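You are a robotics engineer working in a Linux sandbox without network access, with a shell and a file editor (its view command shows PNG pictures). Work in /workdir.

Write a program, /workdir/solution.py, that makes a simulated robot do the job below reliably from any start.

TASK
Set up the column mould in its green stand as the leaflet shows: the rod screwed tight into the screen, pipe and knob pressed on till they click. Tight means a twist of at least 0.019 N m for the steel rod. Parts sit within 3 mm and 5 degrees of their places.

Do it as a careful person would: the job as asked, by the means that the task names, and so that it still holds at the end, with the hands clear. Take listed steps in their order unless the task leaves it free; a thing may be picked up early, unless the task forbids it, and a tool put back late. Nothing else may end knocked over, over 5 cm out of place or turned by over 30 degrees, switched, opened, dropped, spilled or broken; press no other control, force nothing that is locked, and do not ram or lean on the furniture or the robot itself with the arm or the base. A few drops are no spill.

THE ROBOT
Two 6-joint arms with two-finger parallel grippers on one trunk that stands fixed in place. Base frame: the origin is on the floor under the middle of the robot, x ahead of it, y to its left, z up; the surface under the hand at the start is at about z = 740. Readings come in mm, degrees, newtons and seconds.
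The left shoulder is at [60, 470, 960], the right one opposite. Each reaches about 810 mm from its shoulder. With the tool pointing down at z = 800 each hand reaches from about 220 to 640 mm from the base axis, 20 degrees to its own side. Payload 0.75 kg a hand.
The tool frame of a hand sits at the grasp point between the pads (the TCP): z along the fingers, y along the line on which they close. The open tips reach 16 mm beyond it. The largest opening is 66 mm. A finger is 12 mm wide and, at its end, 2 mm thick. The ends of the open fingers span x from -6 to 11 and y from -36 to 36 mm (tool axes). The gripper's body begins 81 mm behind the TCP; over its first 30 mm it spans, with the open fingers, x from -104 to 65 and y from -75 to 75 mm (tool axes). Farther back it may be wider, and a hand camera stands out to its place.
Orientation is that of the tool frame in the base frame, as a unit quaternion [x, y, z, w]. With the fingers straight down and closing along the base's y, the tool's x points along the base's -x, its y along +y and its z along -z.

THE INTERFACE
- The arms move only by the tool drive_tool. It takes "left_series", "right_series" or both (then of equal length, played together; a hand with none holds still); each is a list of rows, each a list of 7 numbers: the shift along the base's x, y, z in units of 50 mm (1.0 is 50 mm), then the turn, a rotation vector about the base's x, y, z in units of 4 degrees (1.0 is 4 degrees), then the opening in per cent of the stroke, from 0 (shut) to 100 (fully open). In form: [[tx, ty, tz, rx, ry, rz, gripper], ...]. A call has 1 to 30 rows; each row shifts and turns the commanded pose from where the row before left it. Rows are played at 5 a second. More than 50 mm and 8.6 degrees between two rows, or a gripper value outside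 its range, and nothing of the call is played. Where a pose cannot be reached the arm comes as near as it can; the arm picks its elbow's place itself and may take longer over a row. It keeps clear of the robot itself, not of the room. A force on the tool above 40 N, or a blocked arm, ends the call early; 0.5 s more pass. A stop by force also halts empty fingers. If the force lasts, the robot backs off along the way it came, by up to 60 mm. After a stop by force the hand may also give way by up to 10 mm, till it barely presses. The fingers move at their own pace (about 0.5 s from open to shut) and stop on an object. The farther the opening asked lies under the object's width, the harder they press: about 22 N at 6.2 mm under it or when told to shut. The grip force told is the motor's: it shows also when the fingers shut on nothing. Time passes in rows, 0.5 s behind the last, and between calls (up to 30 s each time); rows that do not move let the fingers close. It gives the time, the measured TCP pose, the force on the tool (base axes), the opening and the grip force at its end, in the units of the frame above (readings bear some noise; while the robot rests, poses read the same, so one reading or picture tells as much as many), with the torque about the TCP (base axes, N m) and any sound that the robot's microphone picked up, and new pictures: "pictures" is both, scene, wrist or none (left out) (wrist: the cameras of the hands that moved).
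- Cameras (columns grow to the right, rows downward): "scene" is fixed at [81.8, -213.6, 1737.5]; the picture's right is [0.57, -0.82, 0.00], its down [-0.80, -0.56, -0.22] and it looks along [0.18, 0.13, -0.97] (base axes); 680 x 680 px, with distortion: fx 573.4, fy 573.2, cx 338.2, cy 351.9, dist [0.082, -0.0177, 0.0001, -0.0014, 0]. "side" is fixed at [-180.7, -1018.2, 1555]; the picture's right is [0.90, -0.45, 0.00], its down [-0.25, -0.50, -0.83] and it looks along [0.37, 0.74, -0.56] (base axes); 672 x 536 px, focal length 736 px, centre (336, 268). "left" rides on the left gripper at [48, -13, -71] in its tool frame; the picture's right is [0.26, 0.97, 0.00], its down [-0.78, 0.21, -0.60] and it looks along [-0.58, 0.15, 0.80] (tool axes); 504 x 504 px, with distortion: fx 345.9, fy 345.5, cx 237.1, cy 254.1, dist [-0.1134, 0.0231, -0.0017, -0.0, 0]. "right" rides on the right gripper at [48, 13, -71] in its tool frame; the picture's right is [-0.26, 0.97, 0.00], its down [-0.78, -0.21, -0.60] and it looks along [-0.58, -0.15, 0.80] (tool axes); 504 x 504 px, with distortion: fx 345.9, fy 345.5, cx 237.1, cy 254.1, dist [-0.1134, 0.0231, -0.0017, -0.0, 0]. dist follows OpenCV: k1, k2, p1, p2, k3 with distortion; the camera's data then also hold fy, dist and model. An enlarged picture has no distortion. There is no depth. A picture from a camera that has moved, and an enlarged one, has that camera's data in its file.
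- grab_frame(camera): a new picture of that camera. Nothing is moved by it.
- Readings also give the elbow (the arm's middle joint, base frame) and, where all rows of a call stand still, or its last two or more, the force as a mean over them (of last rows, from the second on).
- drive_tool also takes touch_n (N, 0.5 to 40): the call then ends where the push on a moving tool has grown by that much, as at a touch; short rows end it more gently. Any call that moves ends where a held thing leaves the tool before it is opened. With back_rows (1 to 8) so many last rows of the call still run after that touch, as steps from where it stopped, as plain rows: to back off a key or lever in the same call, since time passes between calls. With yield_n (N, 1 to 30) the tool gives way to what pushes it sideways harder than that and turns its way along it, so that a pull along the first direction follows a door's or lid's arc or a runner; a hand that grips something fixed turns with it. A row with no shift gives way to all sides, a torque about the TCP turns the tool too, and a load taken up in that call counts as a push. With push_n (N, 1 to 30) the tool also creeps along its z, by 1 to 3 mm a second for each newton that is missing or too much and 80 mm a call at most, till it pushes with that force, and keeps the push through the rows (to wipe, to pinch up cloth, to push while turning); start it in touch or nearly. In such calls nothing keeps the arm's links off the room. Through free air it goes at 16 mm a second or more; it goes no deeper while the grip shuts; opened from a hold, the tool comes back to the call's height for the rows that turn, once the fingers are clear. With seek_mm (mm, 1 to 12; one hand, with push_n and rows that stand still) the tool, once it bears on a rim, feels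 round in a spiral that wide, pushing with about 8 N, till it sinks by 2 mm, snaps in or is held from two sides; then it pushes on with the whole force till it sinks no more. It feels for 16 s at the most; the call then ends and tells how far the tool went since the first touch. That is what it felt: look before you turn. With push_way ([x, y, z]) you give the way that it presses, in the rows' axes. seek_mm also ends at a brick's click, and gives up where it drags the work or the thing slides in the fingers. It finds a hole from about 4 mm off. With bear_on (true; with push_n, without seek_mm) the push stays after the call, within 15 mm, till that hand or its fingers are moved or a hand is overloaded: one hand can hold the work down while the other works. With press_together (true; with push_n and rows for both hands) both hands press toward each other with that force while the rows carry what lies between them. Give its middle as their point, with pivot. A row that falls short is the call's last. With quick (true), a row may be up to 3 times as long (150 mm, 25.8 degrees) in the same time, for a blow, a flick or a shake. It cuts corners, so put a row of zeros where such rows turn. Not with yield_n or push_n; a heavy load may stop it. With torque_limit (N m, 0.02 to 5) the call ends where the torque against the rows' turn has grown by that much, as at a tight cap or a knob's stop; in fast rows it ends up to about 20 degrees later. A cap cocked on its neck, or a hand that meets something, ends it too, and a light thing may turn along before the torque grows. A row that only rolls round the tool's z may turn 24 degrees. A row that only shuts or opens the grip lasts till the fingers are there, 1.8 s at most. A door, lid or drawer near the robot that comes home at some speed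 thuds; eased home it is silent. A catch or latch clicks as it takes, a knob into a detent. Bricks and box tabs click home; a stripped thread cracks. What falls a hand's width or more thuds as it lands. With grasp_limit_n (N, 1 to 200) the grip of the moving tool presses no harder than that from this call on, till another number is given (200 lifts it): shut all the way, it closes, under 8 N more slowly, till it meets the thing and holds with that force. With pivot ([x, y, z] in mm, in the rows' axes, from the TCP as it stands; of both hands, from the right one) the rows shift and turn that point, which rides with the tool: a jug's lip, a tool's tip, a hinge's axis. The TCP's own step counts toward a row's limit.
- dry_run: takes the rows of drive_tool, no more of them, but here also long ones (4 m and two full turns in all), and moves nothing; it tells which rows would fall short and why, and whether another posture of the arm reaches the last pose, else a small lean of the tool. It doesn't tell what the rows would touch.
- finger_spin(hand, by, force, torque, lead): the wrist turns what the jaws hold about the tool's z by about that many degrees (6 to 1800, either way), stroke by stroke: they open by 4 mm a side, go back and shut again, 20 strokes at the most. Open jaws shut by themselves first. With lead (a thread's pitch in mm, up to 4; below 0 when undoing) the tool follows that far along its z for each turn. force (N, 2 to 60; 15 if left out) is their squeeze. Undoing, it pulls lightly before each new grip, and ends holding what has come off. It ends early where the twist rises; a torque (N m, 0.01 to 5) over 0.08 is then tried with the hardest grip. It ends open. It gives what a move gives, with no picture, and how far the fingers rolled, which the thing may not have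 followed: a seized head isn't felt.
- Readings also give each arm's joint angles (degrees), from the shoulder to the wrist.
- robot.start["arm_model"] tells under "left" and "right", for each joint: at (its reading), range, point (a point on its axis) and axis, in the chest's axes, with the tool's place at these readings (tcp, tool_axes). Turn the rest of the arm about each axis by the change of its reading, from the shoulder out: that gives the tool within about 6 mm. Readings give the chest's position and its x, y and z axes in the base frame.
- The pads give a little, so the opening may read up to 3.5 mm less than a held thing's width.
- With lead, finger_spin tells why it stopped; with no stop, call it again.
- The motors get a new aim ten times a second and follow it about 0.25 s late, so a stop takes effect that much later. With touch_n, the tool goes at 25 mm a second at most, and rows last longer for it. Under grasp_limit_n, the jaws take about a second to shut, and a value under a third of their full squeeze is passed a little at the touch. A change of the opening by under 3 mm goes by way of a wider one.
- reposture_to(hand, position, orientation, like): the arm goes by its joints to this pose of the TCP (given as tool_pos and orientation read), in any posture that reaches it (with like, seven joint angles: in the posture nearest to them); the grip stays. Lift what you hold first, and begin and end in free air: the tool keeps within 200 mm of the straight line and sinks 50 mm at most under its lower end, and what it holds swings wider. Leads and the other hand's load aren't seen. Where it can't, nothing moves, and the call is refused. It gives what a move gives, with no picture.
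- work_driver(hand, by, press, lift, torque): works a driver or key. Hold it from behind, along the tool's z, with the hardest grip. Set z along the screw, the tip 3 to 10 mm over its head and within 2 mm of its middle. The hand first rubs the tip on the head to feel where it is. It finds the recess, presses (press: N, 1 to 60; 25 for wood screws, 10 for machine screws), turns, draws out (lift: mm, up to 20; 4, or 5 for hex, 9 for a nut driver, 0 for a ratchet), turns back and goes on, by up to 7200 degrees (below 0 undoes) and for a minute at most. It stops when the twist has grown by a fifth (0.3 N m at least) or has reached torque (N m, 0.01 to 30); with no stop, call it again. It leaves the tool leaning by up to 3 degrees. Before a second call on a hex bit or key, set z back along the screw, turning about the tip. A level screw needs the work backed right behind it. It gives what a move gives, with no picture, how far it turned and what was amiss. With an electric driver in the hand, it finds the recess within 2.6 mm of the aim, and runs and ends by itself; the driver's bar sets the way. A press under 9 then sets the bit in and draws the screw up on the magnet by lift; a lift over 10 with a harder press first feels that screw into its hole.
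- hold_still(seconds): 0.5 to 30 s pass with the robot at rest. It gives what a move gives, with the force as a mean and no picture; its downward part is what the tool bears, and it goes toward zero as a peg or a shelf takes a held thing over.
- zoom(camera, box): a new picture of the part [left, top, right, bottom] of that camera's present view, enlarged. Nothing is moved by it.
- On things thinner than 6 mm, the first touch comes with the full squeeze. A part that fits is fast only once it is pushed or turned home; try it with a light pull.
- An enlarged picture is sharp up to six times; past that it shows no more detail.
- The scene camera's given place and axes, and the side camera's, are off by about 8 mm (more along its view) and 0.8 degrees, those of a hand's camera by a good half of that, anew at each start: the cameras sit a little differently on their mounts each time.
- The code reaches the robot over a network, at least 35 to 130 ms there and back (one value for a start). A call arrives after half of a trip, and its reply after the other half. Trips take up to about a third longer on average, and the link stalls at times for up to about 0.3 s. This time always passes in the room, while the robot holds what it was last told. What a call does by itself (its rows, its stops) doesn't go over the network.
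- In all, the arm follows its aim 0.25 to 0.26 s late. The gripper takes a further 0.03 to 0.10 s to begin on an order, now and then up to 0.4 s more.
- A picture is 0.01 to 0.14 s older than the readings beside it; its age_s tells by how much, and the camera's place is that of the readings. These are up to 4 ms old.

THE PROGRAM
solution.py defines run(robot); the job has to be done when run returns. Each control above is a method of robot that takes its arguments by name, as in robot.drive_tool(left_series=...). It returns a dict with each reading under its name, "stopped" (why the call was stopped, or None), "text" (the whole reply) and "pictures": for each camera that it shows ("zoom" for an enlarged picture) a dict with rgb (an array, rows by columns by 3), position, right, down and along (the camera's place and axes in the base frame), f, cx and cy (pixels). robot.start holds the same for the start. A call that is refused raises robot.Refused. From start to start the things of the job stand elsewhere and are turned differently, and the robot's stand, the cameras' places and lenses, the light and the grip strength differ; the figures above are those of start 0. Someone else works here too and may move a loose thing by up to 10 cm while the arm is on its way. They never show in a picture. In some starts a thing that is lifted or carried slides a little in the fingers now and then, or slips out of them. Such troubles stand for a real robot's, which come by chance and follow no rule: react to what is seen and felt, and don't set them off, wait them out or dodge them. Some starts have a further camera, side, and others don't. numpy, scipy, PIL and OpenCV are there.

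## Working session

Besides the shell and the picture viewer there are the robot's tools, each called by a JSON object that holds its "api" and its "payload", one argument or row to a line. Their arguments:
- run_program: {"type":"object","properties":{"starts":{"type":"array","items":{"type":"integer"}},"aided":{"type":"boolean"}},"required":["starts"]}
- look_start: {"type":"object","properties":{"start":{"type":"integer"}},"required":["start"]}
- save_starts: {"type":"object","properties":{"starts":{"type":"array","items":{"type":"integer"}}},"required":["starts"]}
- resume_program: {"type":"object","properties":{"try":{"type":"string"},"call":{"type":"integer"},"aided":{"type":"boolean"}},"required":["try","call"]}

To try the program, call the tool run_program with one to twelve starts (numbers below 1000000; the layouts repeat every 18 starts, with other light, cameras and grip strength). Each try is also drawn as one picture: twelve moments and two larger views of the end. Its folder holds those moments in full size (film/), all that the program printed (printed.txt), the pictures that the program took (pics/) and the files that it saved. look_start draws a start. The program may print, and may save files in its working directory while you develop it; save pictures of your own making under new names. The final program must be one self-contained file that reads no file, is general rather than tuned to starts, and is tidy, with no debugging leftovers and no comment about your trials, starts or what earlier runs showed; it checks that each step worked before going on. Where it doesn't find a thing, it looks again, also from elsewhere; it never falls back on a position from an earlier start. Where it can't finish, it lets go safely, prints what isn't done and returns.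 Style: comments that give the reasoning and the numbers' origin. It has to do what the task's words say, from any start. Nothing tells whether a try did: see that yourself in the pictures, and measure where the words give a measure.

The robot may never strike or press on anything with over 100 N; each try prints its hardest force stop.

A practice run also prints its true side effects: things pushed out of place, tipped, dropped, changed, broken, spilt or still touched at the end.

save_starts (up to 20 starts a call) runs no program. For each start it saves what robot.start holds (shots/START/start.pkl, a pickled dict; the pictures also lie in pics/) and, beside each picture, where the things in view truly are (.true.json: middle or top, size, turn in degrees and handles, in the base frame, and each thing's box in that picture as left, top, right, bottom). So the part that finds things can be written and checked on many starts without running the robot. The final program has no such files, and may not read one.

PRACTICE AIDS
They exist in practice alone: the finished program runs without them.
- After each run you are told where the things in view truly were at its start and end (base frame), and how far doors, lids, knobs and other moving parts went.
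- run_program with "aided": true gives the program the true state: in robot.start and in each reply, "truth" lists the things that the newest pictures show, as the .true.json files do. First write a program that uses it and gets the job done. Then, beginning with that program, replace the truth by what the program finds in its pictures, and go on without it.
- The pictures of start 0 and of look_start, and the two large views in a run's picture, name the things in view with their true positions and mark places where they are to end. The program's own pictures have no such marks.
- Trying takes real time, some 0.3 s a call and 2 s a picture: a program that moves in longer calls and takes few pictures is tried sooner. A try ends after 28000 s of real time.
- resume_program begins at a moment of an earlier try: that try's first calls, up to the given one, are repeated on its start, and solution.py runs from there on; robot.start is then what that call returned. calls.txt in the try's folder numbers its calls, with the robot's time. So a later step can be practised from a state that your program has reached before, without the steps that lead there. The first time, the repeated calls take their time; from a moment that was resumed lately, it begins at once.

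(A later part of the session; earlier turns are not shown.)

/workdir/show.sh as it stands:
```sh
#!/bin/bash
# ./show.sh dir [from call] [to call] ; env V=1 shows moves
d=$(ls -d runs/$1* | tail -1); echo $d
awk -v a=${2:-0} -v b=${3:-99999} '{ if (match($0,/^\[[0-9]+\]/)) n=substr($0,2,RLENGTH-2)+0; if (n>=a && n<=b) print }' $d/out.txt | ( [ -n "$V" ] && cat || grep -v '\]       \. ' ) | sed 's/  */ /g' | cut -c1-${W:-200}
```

View /workdir/start0/pics/000_scene.png

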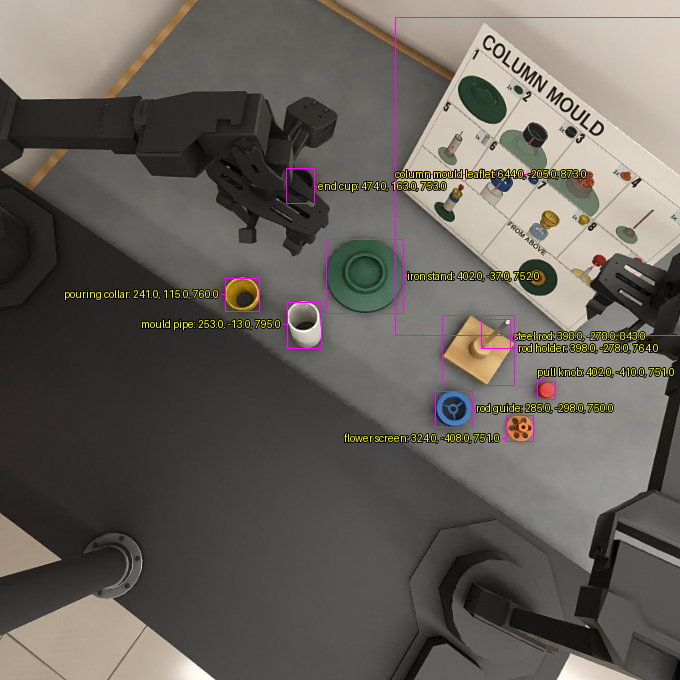

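```bash
cd /workdir; cat runs/035_start16/printed.txt | tail -3; ls -l --time-style=full-iso runs/035_start16/*.jpg | awk '{print $7, $9}' | cut -c1-8,19- | sed -n '1~6p'; ls -ld --time-style=full-iso runs/035*/film.png runs/035*/solution.py; tail -3 runs/035_start16/calls.txt
```

```text
done 7 troubles 3 calls 690 t 898.3 cpu 100
20:43:16 runs/035_start16/v0015.jpg
20:46:04 runs/035_start16/v0070.jpg
20:47:07 runs/035_start16/v0092.jpg
20:48:50 runs/035_start16/v0128.jpg
20:49:55 runs/035_start16/v0150.jpg
20:52:17 runs/035_start16/v0207.jpg
20:53:45 runs/035_start16/v0240.jpg
20:55:01 runs/035_start16/v0270.jpg
20:56:15 runs/035_start16/v0301.jpg
20:59:20 runs/035_start16/v0329.jpg
21:10:27 runs/035_start16/v0478.jpg
21:18:20 runs/035_start16/v0580.jpg
21:21:57 runs/035_start16/v0635.jpg
-rw-r--r-- 1 agent agent 898173 1970-01-01 00:00:00.000000000 +0000 runs/035_start1/film.png
-rw-r--r-- 1 agent agent  75572 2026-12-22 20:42:25.459792612 +0000 runs/035_start1/solution.py
-rw-r--r-- 1 agent agent 817513 1970-01-01 00:00:00.000000000 +0000 runs/035_start16/film.png
-rw-r--r-- 1 agent agent  75572 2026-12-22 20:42:29.753225190 +0000 runs/035_start16/solution.py
-rw-r--r-- 1 agent agent 941384 1970-01-01 00:00:00.000000000 +0000 runs/035_start6/film.png
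-rw-r--r-- 1 agent agent  75572 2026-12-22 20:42:29.160737354 +0000 runs/035_start6/solution.py
688 896.0 s drive_tool
689 898.3 s drive_tool
690 898.4 s zoom
```

```bash
cd /workdir; V=1 W=170 ./show.sh 035_start16 186 353
```

```text
runs/035_start16
[186] survey screen bias [-6.9 -6.6] {'holder': [-1, 2], 'stand': [1, 2], 'pipe': [-3, 0], 'guide': [-1, 5], 'collar': [-1, -2], 'knob': [-3, 1], 'rod': [-1, 2], 'screen'
[186] plan screen [260.6 125.9]->[282.5 -46. ] left cost 0.8 lean 15 yaws -30 0
[186] plan screen [260.6 125.9]->[260.6 125.9] left cost 0.0 lean 0 yaws 0 0
[187] . move left [ 312. 428.8 1015.9] err [-0. 1.2 2.2] 0.1 F [10.8 0. 4.9]
[188] . move left [282. 299.5 925.6] err [-4.2 0.5 -2.9] 1.1 F [1.9 0.3 6. ]
[189] . move left [253.8 174.7 836.4] err [-6.6 4.2 -6.8] 1.6 F [-7.8 9.2 2.6]
[190] . move left [259.7 169.9 844.3] err [-0.7 -0.6 1.1] 0.4 F [-2.1 1.2 -7.9]
[191] fit screen [267.8 122.6 741.1] tilt [-1.3 -3.4] q 0.95 n 59 moved [ 1.2 -5.3 1.1] | screen [260.0, 128.0] z740.0 t0 y-139.0
[191] skew left [-0.4 -0.4 0.1]
[192] . move left [263.9 116.9 791.7] err [-1.5 0.4 -3.6] 0.3 F [-5.4 11.2 3.6]
[193] fit screen [261.2 121.4 741.1] tilt [-0.8 3. ] q 0.96 n 120 moved [-4.2 4.8 -2.9] | screen [260.0, 128.0] z740.0 t0 y-139.0
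[194] . screen miss [ 5.4 -9.3] h 38.0 tilt 0.9 push -0.5 F [ 1.5 -3.4 6. ] Tz -0.1 w 39.7 | screen [260.0, 128.0] z740.0 t0 y-139.0
[195] . screen miss [ 2.1 -4.1] h 34.2 tilt 0.5 push -1.3 F [ 2.6 -3.4 5.1] Tz -0.1 w 39.7 | screen [260.0, 128.0] z740.0 t0 y-139.0
[196] . screen miss [ 0.2 -1.3] h 31.3 tilt 0.6 push -2.0 F [ 3. -4.7 4.5] Tz -0.11 w 39.7 | screen [260.0, 128.0] z740.0 t0 y-139.0
[197] . screen miss [-0.8 -0.2] h 27.7 tilt 0.2 push -1.5 F [ 0.6 -1.7 4.8] Tz -0.12 w 39.7 | screen [260.0, 128.0] z740.0 t0 y-139.0
[198] . screen miss [-0.7 -0.1] h 24.4 tilt 0.2 push -1.3 F [ 2.2 -2.8 5.1] Tz -0.14 w 39.7 | screen [260.0, 128.0] z740.0 t0 y-139.0
[199] . screen miss [-1.9 1.9] h 19.2 tilt 0.3 push -1.5 F [-2.1 0. 4.7] Tz -0.13 w 39.7 | screen [260.0, 128.0] z740.0 t0 y-139.0
[200] . screen miss [-2.4 3.4] h 14.1 tilt 0.7 push -1.3 F [-4.5 5.3 5. ] Tz -0.12 w 39.7 | screen [260.0, 128.0] z740.0 t0 y-139.0
[200] feed screen to 15: 14.1 miss [-2.4 3.4] push -1.3 | screen [260.0, 128.0] z740.0 t0 y-139.0
[201] grip left 0 -> 15.2
[202] . move left [259.9 125.1 790.4] err [ 0.6 1.1 -1.2] 0.7 F [-2.1 2.6 -8.6]
[203] fit screen [259.8 124.1 765.6] tilt [0.3 3.6] q 0.99 n 80 moved [-1.9 1.3 0.8] | screen [259.0, 129.0] z763.0 t1 y-133.0
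[203] load screen pinch [ 0.4 -0.1 -0.1] h 13.5 axis [-10.5 -0.5] w 15.2
[203] viewpoint [0. 0. 0.] doubt 0.09
[204] . move left [264.6 100.7 866. ] err [ 1.4 0.1 -4.4] 0.6 F [-6.8 11. -0.6]
[205] . move left [280.4 -46.4 861. ] err [-2.3 0.1 -9.4] 0.4 F [-7. 20. -1.6]
[206] . move left [280.8 -47.9 827.5] err [-1.9 -1.4 -2.3] 0.5 F [ 1.6 -5.8 4.7]
[207] fit screen [280.3 -47.1 803.1] tilt [0.1 0. ] q 1.00 n 63 moved [-0.2 0.2 0.4] | screen [285.0, -41.0] z800.0 t4 y-107.0
[207] load screen pinch [ 0.1 0. -0. ] h 13.1 axis [-10.4 -0.4] w 15.2
[207] fit mould to cup [274.5 -56.1 742.4] tilt [1.3 2.1] q 0.71 n 153 moved [ -8. -10.1 2.4] | stand [281.0, -48.0] z740.0 t0 y-74.0
[207] fit mould to cup [274.5 -56. 742.4] tilt [1.3 2.1] q 0.72 n 153 moved [-6. -0.1 2.4] | stand [281.0, -48.0] z740.0 t0 y-74.0
[207] skew left [ 1.7 -1.7 0. ]
[208] fit screen [280.8 -46.1 803. ] tilt [-0.8 -2.5] q 1.00 n 65 moved [-0. 0.1 -0.1] | screen [285.0, -41.0] z799.0 t5 y-107.0
[208] load screen pinch [ 0.1 -0.1 -0. ] h 13.1 axis [-10.9 -0.2] w 15.2
[208] fit mould to cup [276.5 -54.3 742.7] tilt [0.1 0.4] q 0.73 n 154 moved [ 0.1 -1.3 0.7] | stand [281.0, -48.0] z740.0 t0 y-74.0
[209] fit cup [276.5 -54.4 756.7] tilt [0.1 0.5] q 0.83 n 96 moved [-0. -0.2 0. ] | cup [281.0, -47.0] z754.0 t0 y139.0
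[210] . move left [276.5 -53.5 822.8] err [-0.4 1.2 -4.4] 0.5 F [ 5.7 -16.6 -1. ]
[211] . screen miss [-0.3 1.1] h 55.7 tilt 0.6 push -5.2 F [ 2.8 -6.9 -0.4] Tz -0.05 w 15.2 | screen [280.0, -48.0] z795.0 t2 y-108.0
[212] . screen miss [ 0.2 -0.6] h 55.8 tilt 0.2 push -4.1 F [ 1.9 -6. 0.6] Tz -0.02 w 15.2 | screen [280.0, -50.0] z796.0 t2 y-108.0
[213] . screen miss [ 0.1 -0.4] h 54.8 tilt 0.2 push -3.5 F [ 0.3 -1.3 0.7] Tz -0.03 w 15.2 | screen [280.0, -50.0] z795.0 t2 y-108.0
[214] . screen miss [ 0.4 -0.8] h 54.6 tilt 0.2 push -0.6 F [ 3.4 -8.2 4.7] Tz 0.01 w 15.2 | screen [281.0, -50.0] z795.0 t1 y-108.0
[215] . screen miss [-0.1 -0.2] h 53.4 tilt 0.1 push -1.5 F [ 1.7 -5.7 3.4] Tz -0.01 w 15.2 | screen [280.0, -49.0] z794.0 t2 y-108.0
[216] . screen miss [-1.2 1.8] h 49.6 tilt 0.2 push -0.7 F [-0.9 -0.4 3.6] Tz -0.02 w 15.2 | screen [279.0, -47.0] z790.0 t2 y-108.0
[217] . screen miss [-1.6 3.3] h 45.4 tilt 0.8 push -0.2 F [-3.4 5.5 3.6] Tz -0.01 w 15.2 | screen [278.0, -46.0] z785.0 t2 y-108.0
[217] feed screen to 47: 45.4 miss [-1.6 3.3] push -0.2 | screen [278.0, -46.0] z785.0 t2 y-108.0
[218] fit screen [274.9 -50.7 788.5] tilt [-0. 0.1] q 1.00 n 65 moved [-0. 0.1 0.4] | screen [278.0, -46.0] z785.0 t2 y-108.0
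[218] load screen pinch [-0.1 0. 0. ] h 12.7 axis [-10.4 -0.6] w 15.2
[218] fit mould to cup [277.5 -53. 741.3] tilt [-0.1 0.5] q 0.68 n 172 moved [ 1. 1.3 -1.4] | stand [281.0, -48.0] z740.0 t0 y-74.0
[219] fit cup [277.4 -52.8 755.4] tilt [-0.1 0.5] q 0.79 n 104 moved [-0.1 -0. 0.1] | cup [281.0, -47.0] z754.0 t0 y139.0
[220] . screen miss [-2.4 2.8] h 43.2 tilt 0.7 push 0.0 F [-10.2 18.2 2.6] Tz -0.02 w 15.2 | screen [278.0, -45.0] z781.0 t3 y-108.0
[221] . screen miss [-0.5 0.6] h 41.2 tilt 0.6 push -0.5 F [-8.7 19.3 2.1] Tz -0.03 w 15.2 | screen [280.0, -47.0] z779.0 t2 y-108.0
[222] . screen miss [-0.6 1.1] h 39.7 tilt 0.7 push -0.5 F [-6.6 13.6 2.6] Tz -0.01 w 15.2 | screen [280.0, -47.0] z778.0 t3 y-108.0
[223] . screen miss [ 1.1 -2.8] h 40.4 tilt 0.3 push -1.1 F [ 0.8 -1.6 3.3] Tz 0.03 w 15.2 | screen [282.0, -50.0] z779.0 t2 y-108.0
[224] . screen miss [ 0.2 -2.3] h 39.1 tilt 0.3 push -1.1 F [ 2. -5.5 3.6] Tz 0.03 w 15.2 | screen [281.0, -50.0] z777.0 t2 y-108.0
[225] . screen miss [ 0.4 -0.1] h 36.5 tilt 0.1 push 0.5 F [ 3.3 -6.7 5.4] Tz -0.02 w 15.2 | screen [281.0, -48.0] z775.0 t2 y-108.0
[226] . screen miss [ 0.5 -0.2] h 35.5 tilt 0.2 push -0.7 F [ 2.5 -4.4 4. ] Tz -0.04 w 15.2 | screen [281.0, -48.0] z774.0 t2 y-108.0
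[227] . screen miss [0.5 0.2] h 34.4 tilt 0.2 push 0.3 F [ 2.2 -5.8 5.1] Tz -0.05 w 15.2 | screen [281.0, -48.0] z773.0 t2 y-108.0
[227] feed screen to 35: 34.4 miss [0.5 0.2] push 0.3 | screen [281.0, -48.0] z773.0 t2 y-108.0
[228] . screen miss [0.2 0.6] h 30.6 tilt 0.2 push -0.0 F [ 1.9 -5.5 4.7] Tz -0.04 w 15.2 | screen [281.0, -47.0] z769.0 t2 y-108.0
[229] . screen miss [-0.8 2.1] h 24.8 tilt 0.4 push 0.6 F [-3.3 2.2 4.8] Tz -0.05 w 15.2 | screen [280.0, -46.0] z763.0 t2 y-107.0
[230] . screen miss [-1.5 2.9] h 19.7 tilt 0.7 push 0.1 F [-5.1 12.9 3.9] Tz -0.05 w 15.2 | screen [279.0, -45.0] z757.0 t3 y-107.0
[231] . screen miss [-0.9 1.6] h 18.6 tilt 0.6 push 2.8 F [-7.7 17.5 6.6] Tz -0.08 w 14.2 | screen [280.0, -47.0] z758.0 t0 y-95.0
[232] . screen miss [-0.3 0. ] h 18.4 tilt 0.3 push 6.3 F [-7.9 16.2 10.4] Tz -0.01 w 14.2 | screen [280.0, -48.0] z758.0 t0 y-96.0
[232] feed screen to 10: 18.4 miss [-0.3 0. ] push 6.3 | screen [280.0, -48.0] z758.0 t0 y-96.0
[233] fit screen [277.3 -53.1 759.1] tilt [-0.3 1.5] q 0.63 n 80 moved [ 0.2 -0.3 -0.6] | screen [280.0, -48.0] z758.0 t0 y-96.0
[233] fit screen [277.1 -52.7 759.1] tilt [ 5.7 -10. ] q 0.57 n 76 moved [ 1. -2.4 -0.9] | screen [280.0, -48.0] z758.0 t0 y-96.0
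[233] fit screen [278. -55.6 762. ] tilt [-4.7 11.5] q 0.45 n 86 moved [-0.2 -0.4 2.1] | screen [280.0, -48.0] z758.0 t0 y-96.0
[233] load screen pinch [-0. -0. 0.] h 13.3 axis [-9.2 -0.7] w 14.2
[234] . move left [278.9 -55.1 784.3] err [ 1.1 -1.6 0.5] 0.4 F [-5.1 10.6 0.3]
[235] grip left 23 -> 23.0
[236] . move left [279.1 -53.4 809.2] err [ 0. 1.9 -5.4] 0.6 F [-1.9 3.8 -8.2]
[237] grip left 66 -> 65.9
[237] viewpoint [0. 0. 0.] doubt 0.13
[238] . move left [262.3 -17.3 862. ] err [ 0.1 -0.6 -2.1] 0.4 F [ 8.2 -18.2 -2.4]
[239] . move left [261.8 -15.9 862. ] err [-0.4 0.8 -2.1] 0.5 F [ 2.5 -8.4 -4. ]
[240] fit mould to cup [278.8 -56.1 742. ] tilt [-1. 2.2] q 0.75 n 232 moved [ 2.4 -3.2 2. ] | stand [281.0, -48.0] z740.0 t0 y-74.0
[240] fit mould to cup [278.8 -56.2 741.9] tilt [-1. 2.2] q 0.75 n 232 moved [-1.6 -3.2 1.9] | stand [281.0, -48.0] z740.0 t0 y-74.0
[240] skew left [ 3.9 -0.7 -0. ]
[241] fit screen [276.5 -53.5 758.1] tilt [ 0.7 -0.8] q 0.97 n 93 moved [-0.2 -2. -0.1] | screen [281.0, -50.0] z758.0 t0 y-96.0
[241] inspect screen [-0.2 -2. 0. ] -0.07446477594853462 1.0732908808484316 (t=315.4)
[241] Done: the screen in the cup (t=315.4)
[242] . move left [264.8 9.8 869.6] err [-0.1 0.1 -1.8] 0.6 F [ 7.8 -17. -2. ]
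[243] . move left [285.9 162.2 929.7] err [ 2.7 -0.9 2.1] 0.4 F [ 7.8 -12.6 -0.3]
[244] . move left [302. 318. 987.5] err [0.4 1.4 3.7] 0.7 F [ 9.3 -7. 1.1]
[245] . move left [ 318.3 468.4 1034.9] err [-1.6 -1.6 -5.1] 1.4 F [-10.5 -1.8 -7.6]
[246] . move left [ 318.9 470.5 1040.8] err [-1. 0.5 0.8] 0.3 F [-0.5 -0.9 -7.6]
[247] survey rod bias [-6.9 -6.6] {'holder': [-1, 2], 'stand': [1, 2], 'pipe': [-3, 0], 'guide': [-1, 5], 'collar': [-1, -2], 'knob': [-3, 1], 'rod': [-1, 2]}
[247] plan rod [ 409.1 -167.1]->[282.5 -46. ] right cost 0.2 lean 10 yaws 0 0
[247] plan rod [ 409.1 -167.1]->[ 409.1 -167.1] right cost 0.1 lean 5 yaws 0 0
[248] . move right [ 346.5 -343.7 1028.2] err [-0.6 -0.5 -3.7] 0.8 F [-9.6 -5.5 -4.1]
[249] . move right [ 380. -189.1 1011. ] err [-0.9 2.4 -4.8] 0.3 F [-10.1 -8.2 -2.8]
[250] . move right [ 380.6 -189.6 1014.9] err [-0.3 1.9 -0.9] 0.4 F [ 2.3 3.2 -7.4]
[251] fit holder [ 410.5 -171.1 741.1] tilt [0.1 0.4] q 0.85 n 46 moved [-1.2 -1.3 1.1] | holder [410.0, -169.0] z740.0 t0 y-85.0
[251] skew right [0.6 0.1 0. ]
[251] fit rod [ 413.9 -167.6 754.5] tilt [-0.7 -0.3] q 0.98 n 55 moved [ 3.2 1.7 -2.7] | rod [410.0, -169.0] z756.0 t0 y-85.0
[252] . move right [ 410.4 -169.3 952.4] err [-2. -1.2 -6.5] 0.7 F [-11.6 -9.4 -0.8]
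[253] fit rod [ 412. -167.9 755.4] tilt [-0.1 -0. ] q 0.97 n 205 moved [-2. -0.2 0.9] | rod [410.0, -169.0] z756.0 t0 y-85.0
[254] . rod miss [-0.5 -0.8] h 182.5 tilt 0.1 push 0.4 F [-9.9 -7.7 0.4] Tz 0.0 w 33.6 | rod [410.0, -169.0] z756.0 t0 y-85.0
[255] . rod miss [0.9 0.5] h 180.8 tilt 0.4 push 0.1 F [-5.3 -4.1 2.6] Tz -0.01 w 33.6 | rod [410.0, -169.0] z756.0 t0 y-85.0
[256] . rod miss [2. 1.] h 177.7 tilt 0.7 push -1.4 F [-2.8 -1.7 2.5] Tz 0.0 w 33.6 | rod [410.0, -169.0] z756.0 t0 y-85.0
[257] . rod miss [1.6 0.4] h 175.0 tilt 0.3 push -0.4 F [1.1 0.7 5.4] Tz 0.0 w 33.6 | rod [410.0, -169.0] z756.0 t0 y-85.0
[258] . rod miss [ 0.3 -0.3] h 171.3 tilt 0.1 push 0.0 F [1.4 1.5 6.2] Tz -0.01 w 33.6 | rod [410.0, -169.0] z756.0 t0 y-85.0
[259] . rod miss [-0. -0.6] h 167.4 tilt 0.1 push -0.8 F [1.3 0.6 5. ] Tz -0.01 w 33.6 | rod [410.0, -169.0] z756.0 t0 y-85.0
[260] . rod miss [-0.2 -0.7] h 162.2 tilt 0.0 push -0.8 F [-3.1 -2.7 2.9] Tz 0.05 w 33.6 | rod [410.0, -169.0] z756.0 t0 y-85.0
[261] . rod miss [-0.2 -0.8] h 158.3 tilt 0.5 push 0.2 F [-2.4 -1.4 4.5] Tz 0.02 w 33.6 | rod [410.0, -169.0] z756.0 t0 y-85.0
[262] . rod miss [0.8 0.2] h 156.0 tilt 0.3 push 0.0 F [0.9 1.8 6. ] Tz 0.01 w 33.6 | rod [410.0, -169.0] z756.0 t0 y-85.0
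[263] . rod miss [-0.5 -0.5] h 153.7 tilt 0.4 push -1.3 F [2.8 1.5 5. ] Tz -0.01 w 33.6 | rod [410.0, -169.0] z756.0 t0 y-85.0
[263] feed rod to 155: 153.7 miss [-0.5 -0.5] push -1.3 | rod [410.0, -169.0] z756.0 t0 y-85.0
[264] grip right 0 -> 6.8
[265] . move right [ 413.4 -167.3 970.4] err [0.9 0. 0.4] 0.4 F [ 1. 1. -8.1]
[266] fit rod [ 414. -167.1 805.5] tilt [-0.2 -0.2] q 1.00 n 136 moved [ 0.1 0.7 -0.3] | rod [412.0, -168.0] z806.0 t1 y-85.0
[266] load rod pinch [ 1. 0.3 -0.2] h 153.6 axis [-9.1 -0.1] w 6.8
[266] viewpoint [0. 0. 0.] doubt 0.80
[267] . move right [ 394.7 -149.1 1003. ] err [ 0. 0.8 -6.9] 0.8 F [ 4.3 3.2 -7.3]
[268] . move right [ 280.1 -47.1 1002.2] err [-2.2 -1.5 -7.7] 1.0 F [ -6. -12.3 -3.5]
[269] . move right [282.1 -43.6 970.5] err [-0.2 2. 0.6] 0.7 F [0.2 1.9 5.8]
[270] fit rod [281.7 -45.1 804.8] tilt [0.4 0.6] q 1.00 n 72 moved [ 0.3 0.1 -0.8] | rod [280.0, -46.0] z805.0 t1 y-63.0
[270] load rod pinch [ 1.7 0.5 -0.3] h 154.4 axis [-9.2 -0.1] w 6.8
[270] fit mould to screen [283.3 -47.3 739.8] tilt [-1.2 -1.7] q 0.95 n 187 moved [ 0.8 -1.3 -0.2] | stand [281.0, -48.0] z740.0 t0 y-74.0
[270] skew right [-1.1 1.3 -0. ]
[271] fit rod [278. -50.2 805.6] tilt [1.5 2.2] q 0.99 n 116 moved [-0.2 -0.2 0.7] | rod [280.0, -46.0] z805.0 t1 y-63.0
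[271] load rod pinch [ 1.1 0.3 -0.2] h 153.7 axis [-9.1 -0.1] w 6.8
[271] fit mould to screen [278.4 -53.8 740.4] tilt [ 0.2 -0.6] q 0.82 n 288 moved [-0.1 0.3 0.3] | stand [281.0, -48.0] z740.0 t0 y-74.0
[272] fit screen [278.5 -53.7 758.7] tilt [ 0.2 -0.6] q 0.90 n 115 moved [0. 0.3 0.4] | screen [281.0, -50.0] z758.0 t0 y-96.0
[273] . move right [278.9 -54.4 963.8] err [ 0.5 -0.5 -1.6] 0.2 F [ 7.7 16.9 1. ]
[274] . rod miss [0.2 0.2] h 57.0 tilt 0.4 push -10.5 F [ 6.7 14.7 1.3] Tz -0.02 w 6.8 | rod [279.0, -54.0] z797.0 t2 y-63.0
[275] . rod miss [-0.3 -1.5] h 53.8 tilt 0.6 push -11.4 F [ 7.5 16.2 1.1] Tz 0.0 w 6.8 | rod [279.0, -55.0] z794.0 t2 y-63.0
[276] . rod miss [ 0.7 -0.5] h 52.5 tilt 0.4 push -10.7 F [ 6.3 13.5 0.4] Tz -0.06 w 6.8 | rod [279.0, -55.0] z792.0 t2 y-63.0
[277] . rod miss [ 0.3 -0.5] h 49.6 tilt 0.3 push -9.3 F [ 6.9 14.1 2.2] Tz -0.02 w 6.8 | rod [279.0, -55.0] z789.0 t3 y-63.0
[278] . rod miss [0.8 0.8] h 49.4 tilt 0.3 push -9.4 F [ 7. 12.4 1.4] Tz 0.0 w 6.8 | rod [279.0, -54.0] z789.0 t3 y-63.0
[279] . rod miss [-0. -0.2] h 46.7 tilt 0.2 push -9.0 F [ 6.2 12.5 1.7] Tz -0.02 w 6.8 | rod [279.0, -55.0] z787.0 t3 y-63.0
[279] feed rod to 47: 46.7 miss [-0. -0.2] push -9.0 | rod [279.0, -55.0] z787.0 t3 y-63.0
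[280] fit rod [278.5 -54.3 787.2] tilt [ 0. -0.7] q 0.97 n 116 moved [-0.1 -0.1 0.1] | rod [279.0, -55.0] z787.0 t3 y-63.0
[280] load rod pinch [ 1. 0.3 -0.2] h 153.6 axis [-9.1 -0.1] w 6.8
[280] fit mould to screen [278.5 -52.9 739.3] tilt [ 0.2 -0.9] q 0.79 n 314 moved [ 0.1 0.9 -1.1] | stand [281.0, -48.0] z740.0 t0 y-74.0
[281] fit screen [278.5 -53.2 757.6] tilt [ 0.2 -0.9] q 0.77 n 115 moved [-0.1 -0.1 0.3] | screen [281.0, -50.0] z758.0 t0 y-96.0
[282] . rod miss [0.5 0.3] h 47.7 tilt 0.3 push -8.4 F [ 4.7 11.7 1.7] Tz 0.0 w 6.8 | rod [279.0, -55.0] z786.0 t3 y-63.0
[283] . rod miss [ 0.4 -0.2] h 45.9 tilt 0.3 push -7.2 F [ 4.9 10.7 2.6] Tz 0.0 w 6.8 | rod [279.0, -55.0] z785.0 t3 y-63.0
[284] . rod miss [ 0.6 -0.5] h 45.9 tilt 0.4 push -6.3 F [ 0.7 1.7 -0.7] Tz 0.04 w 6.8 | rod [279.0, -55.0] z785.0 t3 y-63.0
[285] . rod miss [-1. 0.2] h 45.8 tilt 0.1 push -4.1 F [-0.1 1.6 1.5] Tz -0.05 w 6.8 | rod [278.0, -54.0] z785.0 t3 y-63.0
[286] . rod miss [-1.2 0.5] h 45.7 tilt 0.2 push -4.1 F [-2.4 -2.7 -0.6] Tz -0.01 w 6.8 | rod [278.0, -54.0] z785.0 t3 y-63.0
[287] . rod miss [-1.1 1.1] h 45.5 tilt 0.3 push -2.4 F [1.9 4.8 4.9] Tz -0.05 w 6.8 | rod [278.0, -54.0] z784.0 t3 y-63.0
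[288] . rod miss [0. 0.1] h 45.5 tilt 0.2 push -1.7 F [-1.5 -2.2 2.3] Tz -0.06 w 6.8 | rod [279.0, -55.0] z784.0 t3 y-63.0
[289] . rod miss [ 0.4 -0.4] h 44.6 tilt 0.1 push -2.0 F [-1.6 -1.9 2.1] Tz 0.01 w 6.8 | rod [279.0, -55.0] z783.0 t3 y-62.0
[290] . rod miss [-0.9 -2.8] h 41.3 tilt 0.5 push -2.9 F [-4. -7.9 -1.5] Tz 0.0 w 6.8 | rod [279.0, -57.0] z780.0 t2 y-62.0
[291] . rod miss [-0.8 -2.8] h 40.9 tilt 0.6 push -0.3 F [ -5.3 -10.3 0.1] Tz -0.01 w 6.8 | rod [279.0, -57.0] z780.0 t2 y-62.0
[292] . rod miss [-0.6 -2.5] h 40.7 tilt 0.6 push 3.1 F [ -6.8 -11.7 2.9] Tz -0.01 w 6.8 | rod [279.0, -56.0] z779.0 t2 y-62.0
[293] . rod miss [1.3 1.5] h 40.9 tilt 0.1 push 2.1 F [-1.5 -3.6 5.9] Tz 0.01 w 6.8 | rod [280.0, -55.0] z780.0 t2 y-62.0
[294] . rod miss [1.7 2. ] h 40.7 tilt 0.2 push 1.5 F [-1.8 -3.7 5.2] Tz -0.04 w 6.8 | rod [280.0, -55.0] z779.0 t2 y-62.0
[295] . rod miss [1.7 2.1] h 40.6 tilt 0.2 push 3.3 F [ 1.6 2.7 10.1] Tz 0.02 w 6.8 | rod [280.0, -54.0] z779.0 t2 y-62.0
[295] feed rod to 35: 40.6 miss [1.7 2.1] push 3.3 | rod [280.0, -54.0] z779.0 t2 y-62.0
[296] fit rod [278.5 -54.7 780.2] tilt [0.7 0.1] q 1.00 n 142 moved [-1.7 -3.1 0.3] | rod [280.0, -54.0] z779.0 t2 y-62.0
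[296] load rod pinch [ 0.7 0.2 -0.1] h 153.3 axis [-10.4 -0.1] w 6.8
[297] . rod miss [ 2.5 -0.5] h 40.9 tilt 0.2 push 4.9 F [ -4.6 -13. 4.8] Tz 0.03 w 6.8 | rod [280.0, -55.0] z779.0 t2 y-96.0; screen [282.0, -48.0] z757.0 t0 y-97.0
[298] . rod miss [ 3.7 -1.8] h 41.1 tilt 1.5 push 4.8 F [ -5. -12. 4.8] Tz 0.07 w 6.8 | rod [280.0, -54.0] z779.0 t3 y-135.0; screen [282.0, -48.0] z757.0 t0 y-99.0
[299] . rod miss [ 1. -2.8] h 41.5 tilt 2.1 push 3.1 F [-4. -5.7 5.2] Tz 0.06 w 6.8 | rod [279.0, -52.0] z779.0 t2 y-172.0; screen [282.0, -48.0] z757.0 t0 y-101.0
[300] . move right [278.5 -53.4 954.6] err [ 0.2 0. -4.8] 0.5 F [-0.9 -2. -8.3]
[301] fit rod [280.1 -57.1 790.1] tilt [-0.7 1.2] q 0.99 n 137 moved [1.2 0.3 0.1] | rod [279.0, -53.0] z789.0 t2 y-173.0
[301] load rod pinch [ 0.9 0.3 -0.2] h 153.2 axis [-10.3 -0.6] w 6.8
[302] fit cup [278.2 -52.7 756.1] tilt [1. 1.7] q 1.00 n 90 moved [-0.2 0.5 2.8] | cup [281.0, -47.0] z754.0 t0 y138.0
[302] fit screen [278.9 -54.2 759.1] tilt [1.2 1.5] q 1.00 n 75 moved [-1.5 3.3 -5. ] | screen [282.0, -49.0] z758.0 t0 y-101.0
[302] lift test (array([ 0.7, -1.6, 0. ]), np.float64(2.9715303161366067)) (array([ 2. , -5.2, 0.1]), np.float64(12.874572571928587)) (t=383.6)
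[303] . move right [280.4 -56.9 950.2] err [ 0.6 -0.1 -4.4] 2.0 F [ 8.3 16.3 -0.3]
[304] . move right [279. -54.6 960.9] err [ 0.7 -1. -0.9] 0.5 F [-0.7 -3.4 -7.3]
[305] . rod miss [-0.2 -1.3] h 57.5 tilt 1.1 push -7.9 F [ 2.2 2.7 -1.7] Tz 0.02 w 6.8 | rod [279.0, -54.0] z796.0 t2 y-56.0
[306] . rod miss [1. 1.2] h 56.1 tilt 0.7 push -9.6 F [ 6.8 12.2 1.2] Tz -0.02 w 6.8 | rod [280.0, -53.0] z795.0 t2 y-56.0
[307] . rod miss [0.3 0.9] h 53.6 tilt 0.6 push -8.4 F [ 5.7 10.8 1.6] Tz 0.01 w 6.8 | rod [279.0, -53.0] z792.0 t2 y-56.0
[308] . rod miss [-1.3 -0.3] h 50.3 tilt 0.6 push -8.3 F [ 5.8 11.9 2.1] Tz -0.02 w 6.8 | rod [278.0, -54.0] z789.0 t2 y-56.0
[309] . rod miss [-0.2 -0.2] h 48.9 tilt 0.5 push -8.3 F [ 3.7 11.3 1.4] Tz 0.0 w 6.8 | rod [279.0, -54.0] z787.0 t2 y-56.0
[310] . rod miss [-0.5 -0.1] h 46.9 tilt 0.3 push -8.6 F [ 5.6 10.3 1.1] Tz 0.0 w 6.8 | rod [279.0, -54.0] z785.0 t2 y-56.0
[310] feed rod to 47: 46.9 miss [-0.5 -0.1] push -8.6 | rod [279.0, -54.0] z785.0 t2 y-56.0
[311] fit rod [278.7 -54.1 786. ] tilt [ 0.1 -0.4] q 1.00 n 120 moved [ 0.7 -0.3 -0.2] | rod [279.0, -55.0] z785.0 t2 y-56.0
[311] load rod pinch [ 1.1 0.3 -0.2] h 153.4 axis [-10.3 -0.3] w 6.8
[311] fit mould to screen [278.5 -52.1 740.7] tilt [ 0.8 -0.5] q 0.75 n 304 moved [0. 0.8 1.4] | stand [281.0, -48.0] z740.0 t0 y-74.0
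[312] fit screen [278.7 -52.2 758.6] tilt [ 0.8 -0.5] q 0.79 n 110 moved [ 0. 0.1 -0. ] | screen [282.0, -49.0] z758.0 t0 y-101.0
[313] . rod miss [ 0.9 -0.2] h 45.0 tilt 0.8 push -6.1 F [3.6 9.3 3. ] Tz 0.05 w 6.8 | rod [280.0, -54.0] z785.0 t3 y-56.0
[314] . rod miss [-0.4 0.5] h 43.8 tilt 0.7 push -5.7 F [-0.2 1.5 -0.3] Tz -0.01 w 6.8 | rod [279.0, -53.0] z784.0 t3 y-56.0
[315] . rod miss [-0.9 0.6] h 43.8 tilt 0.6 push -5.1 F [0.2 2.2 0.7] Tz 0.0 w 6.8 | rod [279.0, -53.0] z784.0 t3 y-56.0
[316] . rod miss [-0.8 0.6] h 43.8 tilt 0.6 push -3.3 F [-2.9 -3.9 -0.3] Tz 0.01 w 6.8 | rod [279.0, -53.0] z784.0 t3 y-56.0
[317] . rod miss [-0.7 -1.9] h 43.9 tilt 0.2 push -2.4 F [ -7. -11.3 -3. ] Tz 0.02 w 6.8 | rod [280.0, -55.0] z784.0 t2 y-56.0
[318] . rod miss [-0.9 -2. ] h 42.5 tilt 0.1 push -0.0 F [-4.5 -6.6 1.9] Tz -0.03 w 6.8 | rod [280.0, -55.0] z783.0 t2 y-56.0
[319] . rod miss [ 0.9 -2.6] h 39.8 tilt 0.3 push -0.5 F [ -7.1 -13.9 -1.8] Tz -0.01 w 6.8 | rod [281.0, -55.0] z780.0 t2 y-56.0
[320] . rod miss [ 1. -2.1] h 39.4 tilt 0.3 push 1.4 F [ -5.9 -12.3 1.1] Tz -0.02 w 6.8 | rod [281.0, -55.0] z780.0 t2 y-56.0
[321] . rod miss [ 0.9 -0.1] h 39.4 tilt 0.1 push 1.7 F [-5. -8.2 3.1] Tz -0.01 w 6.8 | rod [281.0, -54.0] z780.0 t2 y-56.0
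[322] . rod miss [1.2 0.5] h 39.3 tilt 0.2 push 3.1 F [-4.3 -6. 5.6] Tz -0.01 w 6.8 | rod [281.0, -53.0] z779.0 t2 y-56.0
[322] feed rod to 35: 39.3 miss [1.2 0.5] push 3.1 | rod [281.0, -53.0] z779.0 t2 y-56.0
[323] fit rod [280.6 -53.9 780.2] tilt [0.4 0.2] q 0.97 n 138 moved [ 0.3 -2. 0.2] | rod [281.0, -53.0] z779.0 t2 y-56.0
[323] load rod pinch [ 0.9 0.3 -0.2] h 153.2 axis [-10.9 0.2] w 6.8
[324] . rod miss [4.5 1.9] h 39.9 tilt 1.1 push 3.0 F [ -5.1 -12.2 3. ] Tz 0.11 w 6.8 | rod [282.0, -51.0] z779.0 t1 y-93.0; screen [283.0, -47.0] z758.0 t0 y-102.0
[325] . rod miss [5. 1.2] h 40.2 tilt 1.8 push 7.0 F [ -5.7 -12.4 6.8] Tz 0.11 w 6.8 | rod [281.0, -49.0] z779.0 t1 y-132.0; screen [283.0, -48.0] z757.0 t1 y-103.0
[326] . rod miss [ 2.2 -1.3] h 40.0 tilt 2.4 push 4.8 F [ -5.9 -13.2 4. ] Tz 0.12 w 6.8 | rod [281.0, -48.0] z779.0 t1 y-170.0; screen [282.0, -48.0] z757.0 t1 y-103.0
[327] . move right [280.1 -48.4 955.9] err [-0.5 0.5 -3.2] 0.8 F [-0.1 1.6 -9. ]
[328] fit rod [278.2 -52.8 791.7] tilt [0.6 1.4] q 0.99 n 140 moved [-0.9 1.4 0.2] | rod [279.0, -48.0] z790.0 t1 y-171.0
[328] load rod pinch [ 0.9 0.3 -0.2] h 152.9 axis [-11.5 0.1] w 6.8
[329] fit cup [278.3 -52.8 756.5] tilt [1. 1.6] q 0.98 n 102 moved [-0.3 -0.7 1.9] | cup [281.0, -47.0] z754.0 t0 y138.0
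[329] fit screen [278. -53.3 770.2] tilt [0.5 1.7] q 1.00 n 97 moved [ 0. -0. 4.5] | screen [280.0, -48.0] z769.0 t1 y-104.0
[329] lift test (array([-0.6, -0.9, 0. ]), np.float64(13.61373380649986)) (array([-0.6, -0.9, 0. ]), np.float64(14.115449458544953)) (t=411.8)
[330] . rod miss [-0.2 0.3] h 36.6 tilt 0.6 push -12.0 F [ 0.5 -0.3 -6.9] Tz 0.02 w 6.8 | rod [280.0, -47.0] z792.0 t1 y-171.0
[331] . rod miss [-1. 0.5] h 37.3 tilt 0.5 push -12.3 F [-2.8 -3. -8.6] Tz 0.08 w 6.8 | rod [279.0, -47.0] z792.0 t0 y-170.0
[332] . rod miss [0.3 0.3] h 38.1 tilt 0.5 push -8.6 F [-2.4 -5.7 -6. ] Tz 0.04 w 6.8 | rod [281.0, -47.0] z793.0 t1 y-171.0
[333] . rod miss [ 0.8 -0.1] h 38.5 tilt 0.5 push -7.4 F [-2.4 -3.4 -4. ] Tz 0.04 w 6.8 | rod [281.0, -47.0] z794.0 t1 y-170.0
[334] . rod miss [0.7 0.1] h 39.3 tilt 0.5 push -6.0 F [ -5.6 -10.9 -5.9] Tz 0.08 w 6.8 | rod [281.0, -47.0] z794.0 t1 y-170.0
[335] . rod miss [1.4 1.3] h 43.0 tilt 0.7 push -2.9 F [ -6.9 -16.7 -5.4] Tz 0.03 w 6.8 | rod [282.0, -46.0] z798.0 t1 y-171.0
[336] . rod miss [-0.1 0.5] h 42.5 tilt 0.4 push -2.2 F [ -7.6 -16.4 -4.7] Tz 0.05 w 6.8 | rod [281.0, -46.0] z798.0 t0 y-171.0
[337] . rod miss [-0.1 0.5] h 42.5 tilt 0.4 push -1.5 F [-2.1 -3.1 1.7] Tz -0.08 w 6.8 | rod [281.0, -46.0] z798.0 t0 y-171.0
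[338] . rod miss [-1.1 -1.7] h 38.9 tilt 0.3 push -2.1 F [ -7.1 -17.6 -4.8] Tz 0.05 w 6.8 | rod [280.0, -48.0] z794.0 t1 y-170.0
[339] . rod miss [-0.8 -2.1] h 38.2 tilt 0.5 push -0.7 F [ -5.8 -13. -1.6] Tz -0.05 w 6.8 | rod [280.0, -48.0] z793.0 t1 y-170.0
[340] . rod miss [0. 0.7] h 36.7 tilt 0.1 push -1.2 F [-1.5 -3.6 1.9] Tz -0.05 w 6.8 | rod [281.0, -46.0] z792.0 t0 y-170.0
[341] . rod miss [0.4 1.6] h 35.6 tilt 0.1 push -2.2 F [1.8 3.5 4. ] Tz -0.06 w 6.8 | rod [281.0, -45.0] z791.0 t0 y-170.0
[342] . rod miss [-0.1 0.5] h 32.8 tilt 0.1 push -2.3 F [1.6 4.4 4.1] Tz -0.05 w 6.8 | rod [281.0, -46.0] z788.0 t0 y-170.0
[343] . rod miss [0.2 1. ] h 31.4 tilt 0.1 push -1.7 F [1.6 3.7 4.5] Tz -0.07 w 6.8 | rod [281.0, -46.0] z786.0 t0 y-170.0
[344] . rod miss [-0.4 0. ] h 27.9 tilt 0.1 push -2.8 F [1.8 4.6 3.7] Tz -0.04 w 6.8 | rod [281.0, -47.0] z783.0 t0 y-170.0
[345] . rod miss [-0.2 0.2] h 26.0 tilt 0.1 push -2.0 F [0.2 4.5 4.2] Tz -0.04 w 6.8 | rod [280.0, -47.0] z781.0 t0 y-170.0
[346] . rod miss [-0.1 -0.8] h 25.3 tilt 0.1 push -1.0 F [2.5 3.4 5.1] Tz -0.07 w 6.8 | rod [281.0, -48.0] z780.0 t0 y-171.0
[347] . rod miss [-0.1 0. ] h 24.8 tilt 0.1 push -0.4 F [0.7 3.3 5.4] Tz -0.04 w 6.8 | rod [281.0, -47.0] z780.0 t0 y-171.0
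[348] . rod miss [1.2 0.6] h 24.1 tilt 0.2 push 3.5 F [ 4.3 9.2 11.6] Tz -0.04 w 6.8 | rod [281.0, -47.0] z779.0 t0 y-171.0
[349] . rod miss [1.3 0.7] h 24.2 tilt 0.2 push 2.6 F [-3.1 -7. 4.3] Tz 0.04 w 6.8 | rod [281.0, -47.0] z779.0 t0 y-171.0
[350] . rod miss [1.3 0.2] h 24.1 tilt 0.2 push 5.0 F [ 3.8 9.4 13. ] Tz -0.09 w 6.8 | rod [281.0, -47.0] z779.0 t0 y-171.0
[350] feed rod to 10: 24.1 miss [1.3 0.2] push 5.0 | rod [281.0, -47.0] z779.0 t0 y-171.0
[351] . move right [282.7 -47.4 944.9] err [ 0.2 -0.2 0.1] 0.0 F [ 6.5 12.4 7.2]
[352] grip right 25 -> 25.1
[353] . move right [282.8 -47.1 982.3] err [ 0. 0.1 -7.8] 0.9 F [ 0.3 0.2 -7.9]
[353] Done: the rod in the screen (t=435.3)
```

```bash
cd /workdir; for s in 1 6; do ls -l --time-style=full-iso runs/035_start$s/*.jpg | awk '{print $7, $9}' | cut -c1-8,19- | sed -n '1~6p'; done; for d in runs/032_start* runs/031_start*; do echo $d $(ls -l --time-style=full-iso $d/solution.py $d/out.txt 2>/dev/null| awk '{print substr($7,1,8)}') $(tail -1 $d/calls.txt); done
```

```text
20:43:18 runs/035_start1/v0016.jpg
20:45:41 runs/035_start1/v0066.jpg
20:47:51 runs/035_start1/v0111.jpg
20:49:10 runs/035_start1/v0142.jpg
20:50:27 runs/035_start1/v0169.jpg
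20:52:52 runs/035_start1/v0223.jpg
20:54:08 runs/035_start1/v0256.jpg
20:55:45 runs/035_start1/v0290.jpg
20:43:17 runs/035_start6/v0015.jpg
20:45:46 runs/035_start6/v0067.jpg
20:48:43 runs/035_start6/v0134.jpg
20:49:45 runs/035_start6/v0158.jpg
20:51:07 runs/035_start6/v0190.jpg
20:52:10 runs/035_start6/v0219.jpg
runs/032_start1 19:04:57 19:03:44 27 40.7 s drive_tool
runs/032_start11 19:04:55 19:03:47 27 37.4 s drive_tool
runs/032_start3 19:05:20 19:04:19 27 37.0 s drive_tool
runs/032_start5 19:04:54 19:03:47 27 37.4 s drive_tool
runs/032_start8 19:04:52 19:03:46 27 34.6 s drive_tool
runs/032_start9 19:05:19 19:04:14 27 37.0 s drive_tool
runs/031_start0 18:36:56 6 7.0 s grab_frame
runs/031_start1 18:37:29 6 7.8 s grab_frame
runs/031_start10 18:36:49 6 7.0 s grab_frame
runs/031_start11 18:36:15 6 7.9 s grab_frame
runs/031_start2 18:36:17 6 8.2 s grab_frame
runs/031_start3 18:37:30 6 7.8 s grab_frame
runs/031_start4 18:36:55 6 7.5 s grab_frame
runs/031_start5 18:37:34 6 8.0 s grab_frame
runs/031_start6 18:36:51 6 7.8 s grab_frame
runs/031_start7 18:36:17 6 7.2 s grab_frame
runs/031_start8 18:37:29 6 7.6 s grab_frame
runs/031_start9 18:36:16 6 7.8 s grab_frame
```

```bash
cd /workdir; V=1 W=170 ./show.sh 035_start6 21 38; V=1 W=170 ./show.sh 035_start1/ 296 327
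```

```text
runs/035_start6
[21] survey stand bias [4.1 0.1] {'holder': [573, -233], 'stand': [6, -9], 'cup': [11, -10], 'screen': [11, -9], 'pipe': [6, -12], 'guide': [13, -7], 'collar': [6, -11], 
[21] plan collar [464.1 57.6]->[464.1 57.6] left cost 1.1 lean 25 yaws 15 15
[22] . move left [340.9 372.9 990.8] err [-1.9 -1.7 -1.8] 0.2 F [-0.2 0.6 6.4]
[23] . move left [373.3 232.3 916.2] err [-5.2 1.5 -6. ] 0.7 F [-7.6 6.4 1.7]
[24] . move left [410. 87.2 846. ] err [-4.2 0.1 -5.8] 0.6 F [-6.7 9.6 3.5]
[25] . move left [415.3 84.3 853. ] err [ 1.1 -2.8 1.2] 0.4 F [-5.6 6.9 -3.9]
[26] fit collar [457.5 74.1 736.5] tilt [2.4 2.2] q 0.99 n 165 moved [ 4.7 -4.2 -3.5] | collar [458.0, 69.0] z740.0 t0 y126.0
[26] skew left [ 2.2 -2.4 0. ]
[27] . move left [457.9 83.2 799.5] err [-2.9 3.6 -7.4] 1.0 F [-10.3 8.3 4.7]
[28] fit collar [461.8 74. 738.8] tilt [ 0.1 -0.1] q 0.86 n 226 moved [-0.6 -4.6 0.7] | collar [458.0, 69.0] z740.0 t0 y126.0
[29] . collar miss [0.8 4. ] h 47.8 tilt 0.4 push 0.5 F [-8.7 9.7 4.8] Tz 0.01 w 65.7 | collar [459.0, 68.0] z739.0 t3 y126.0
[30] . collar miss [ 0.4 -1.2] h 46.2 tilt 0.7 push 0.9 F [-12.1 10.3 5.2] Tz -0.11 w 65.7 | collar [459.0, 65.0] z736.0 t11 y126.0
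[31] . collar miss [ 0.4 -2.8] h 45.1 tilt 0.9 push 3.2 F [-8.7 5.7 8.1] Tz -0.11 w 65.7 | collar [459.0, 64.0] z734.0 t14 y127.0
[32] . collar miss [-0.9 1.1] h 38.0 tilt 0.6 push -0.3 F [-3.7 1.9 4.3] Tz 0.09 w 65.7 | collar [462.0, 67.0] z731.0 t30 y124.0
[33] . collar miss [-1. 2.5] h 32.8 tilt 0.8 push 0.1 F [-5.2 4.9 4.8] Tz 0.12 w 65.7 | collar [462.0, 67.0] z728.0 t42 y125.0
[34] . collar miss [1. 2.5] h 33.0 tilt 0.2 push -0.3 F [0.3 0.8 4.4] Tz 0.07 w 65.7 | collar [452.0, 56.0] z724.0 t69 y131.0
[35] . collar miss [0.2 2.7] h 31.1 tilt 0.4 push 0.3 F [-4.9 6. 5. ] Tz 0.08 w 65.7 | collar [452.0, 56.0] z724.0 t69 y131.0
[35] feed collar to 32: 31.1 miss [0.2 2.7] push 0.3 | collar [452.0, 56.0] z724.0 t69 y131.0
[36] grip left 0 -> 4.9
[36] Trouble with bringing the stand within reach: the fingers missed the collar (t=57.1)
[36] ['run', 'draw_stand', 'pick', 'grasp', 'pinch']
[37] . move left [460.6 76.5 780.5] err [-0.1 0. -0.2] 0.0 F [0.4 1.1 4.6]
[38] grip left 17 -> 16.6
runs/035_start1/v0313.pklawk: fatal: cannot open file `runs/035_start1/v0313.pkl/out.txt' for reading: Not a directory
```

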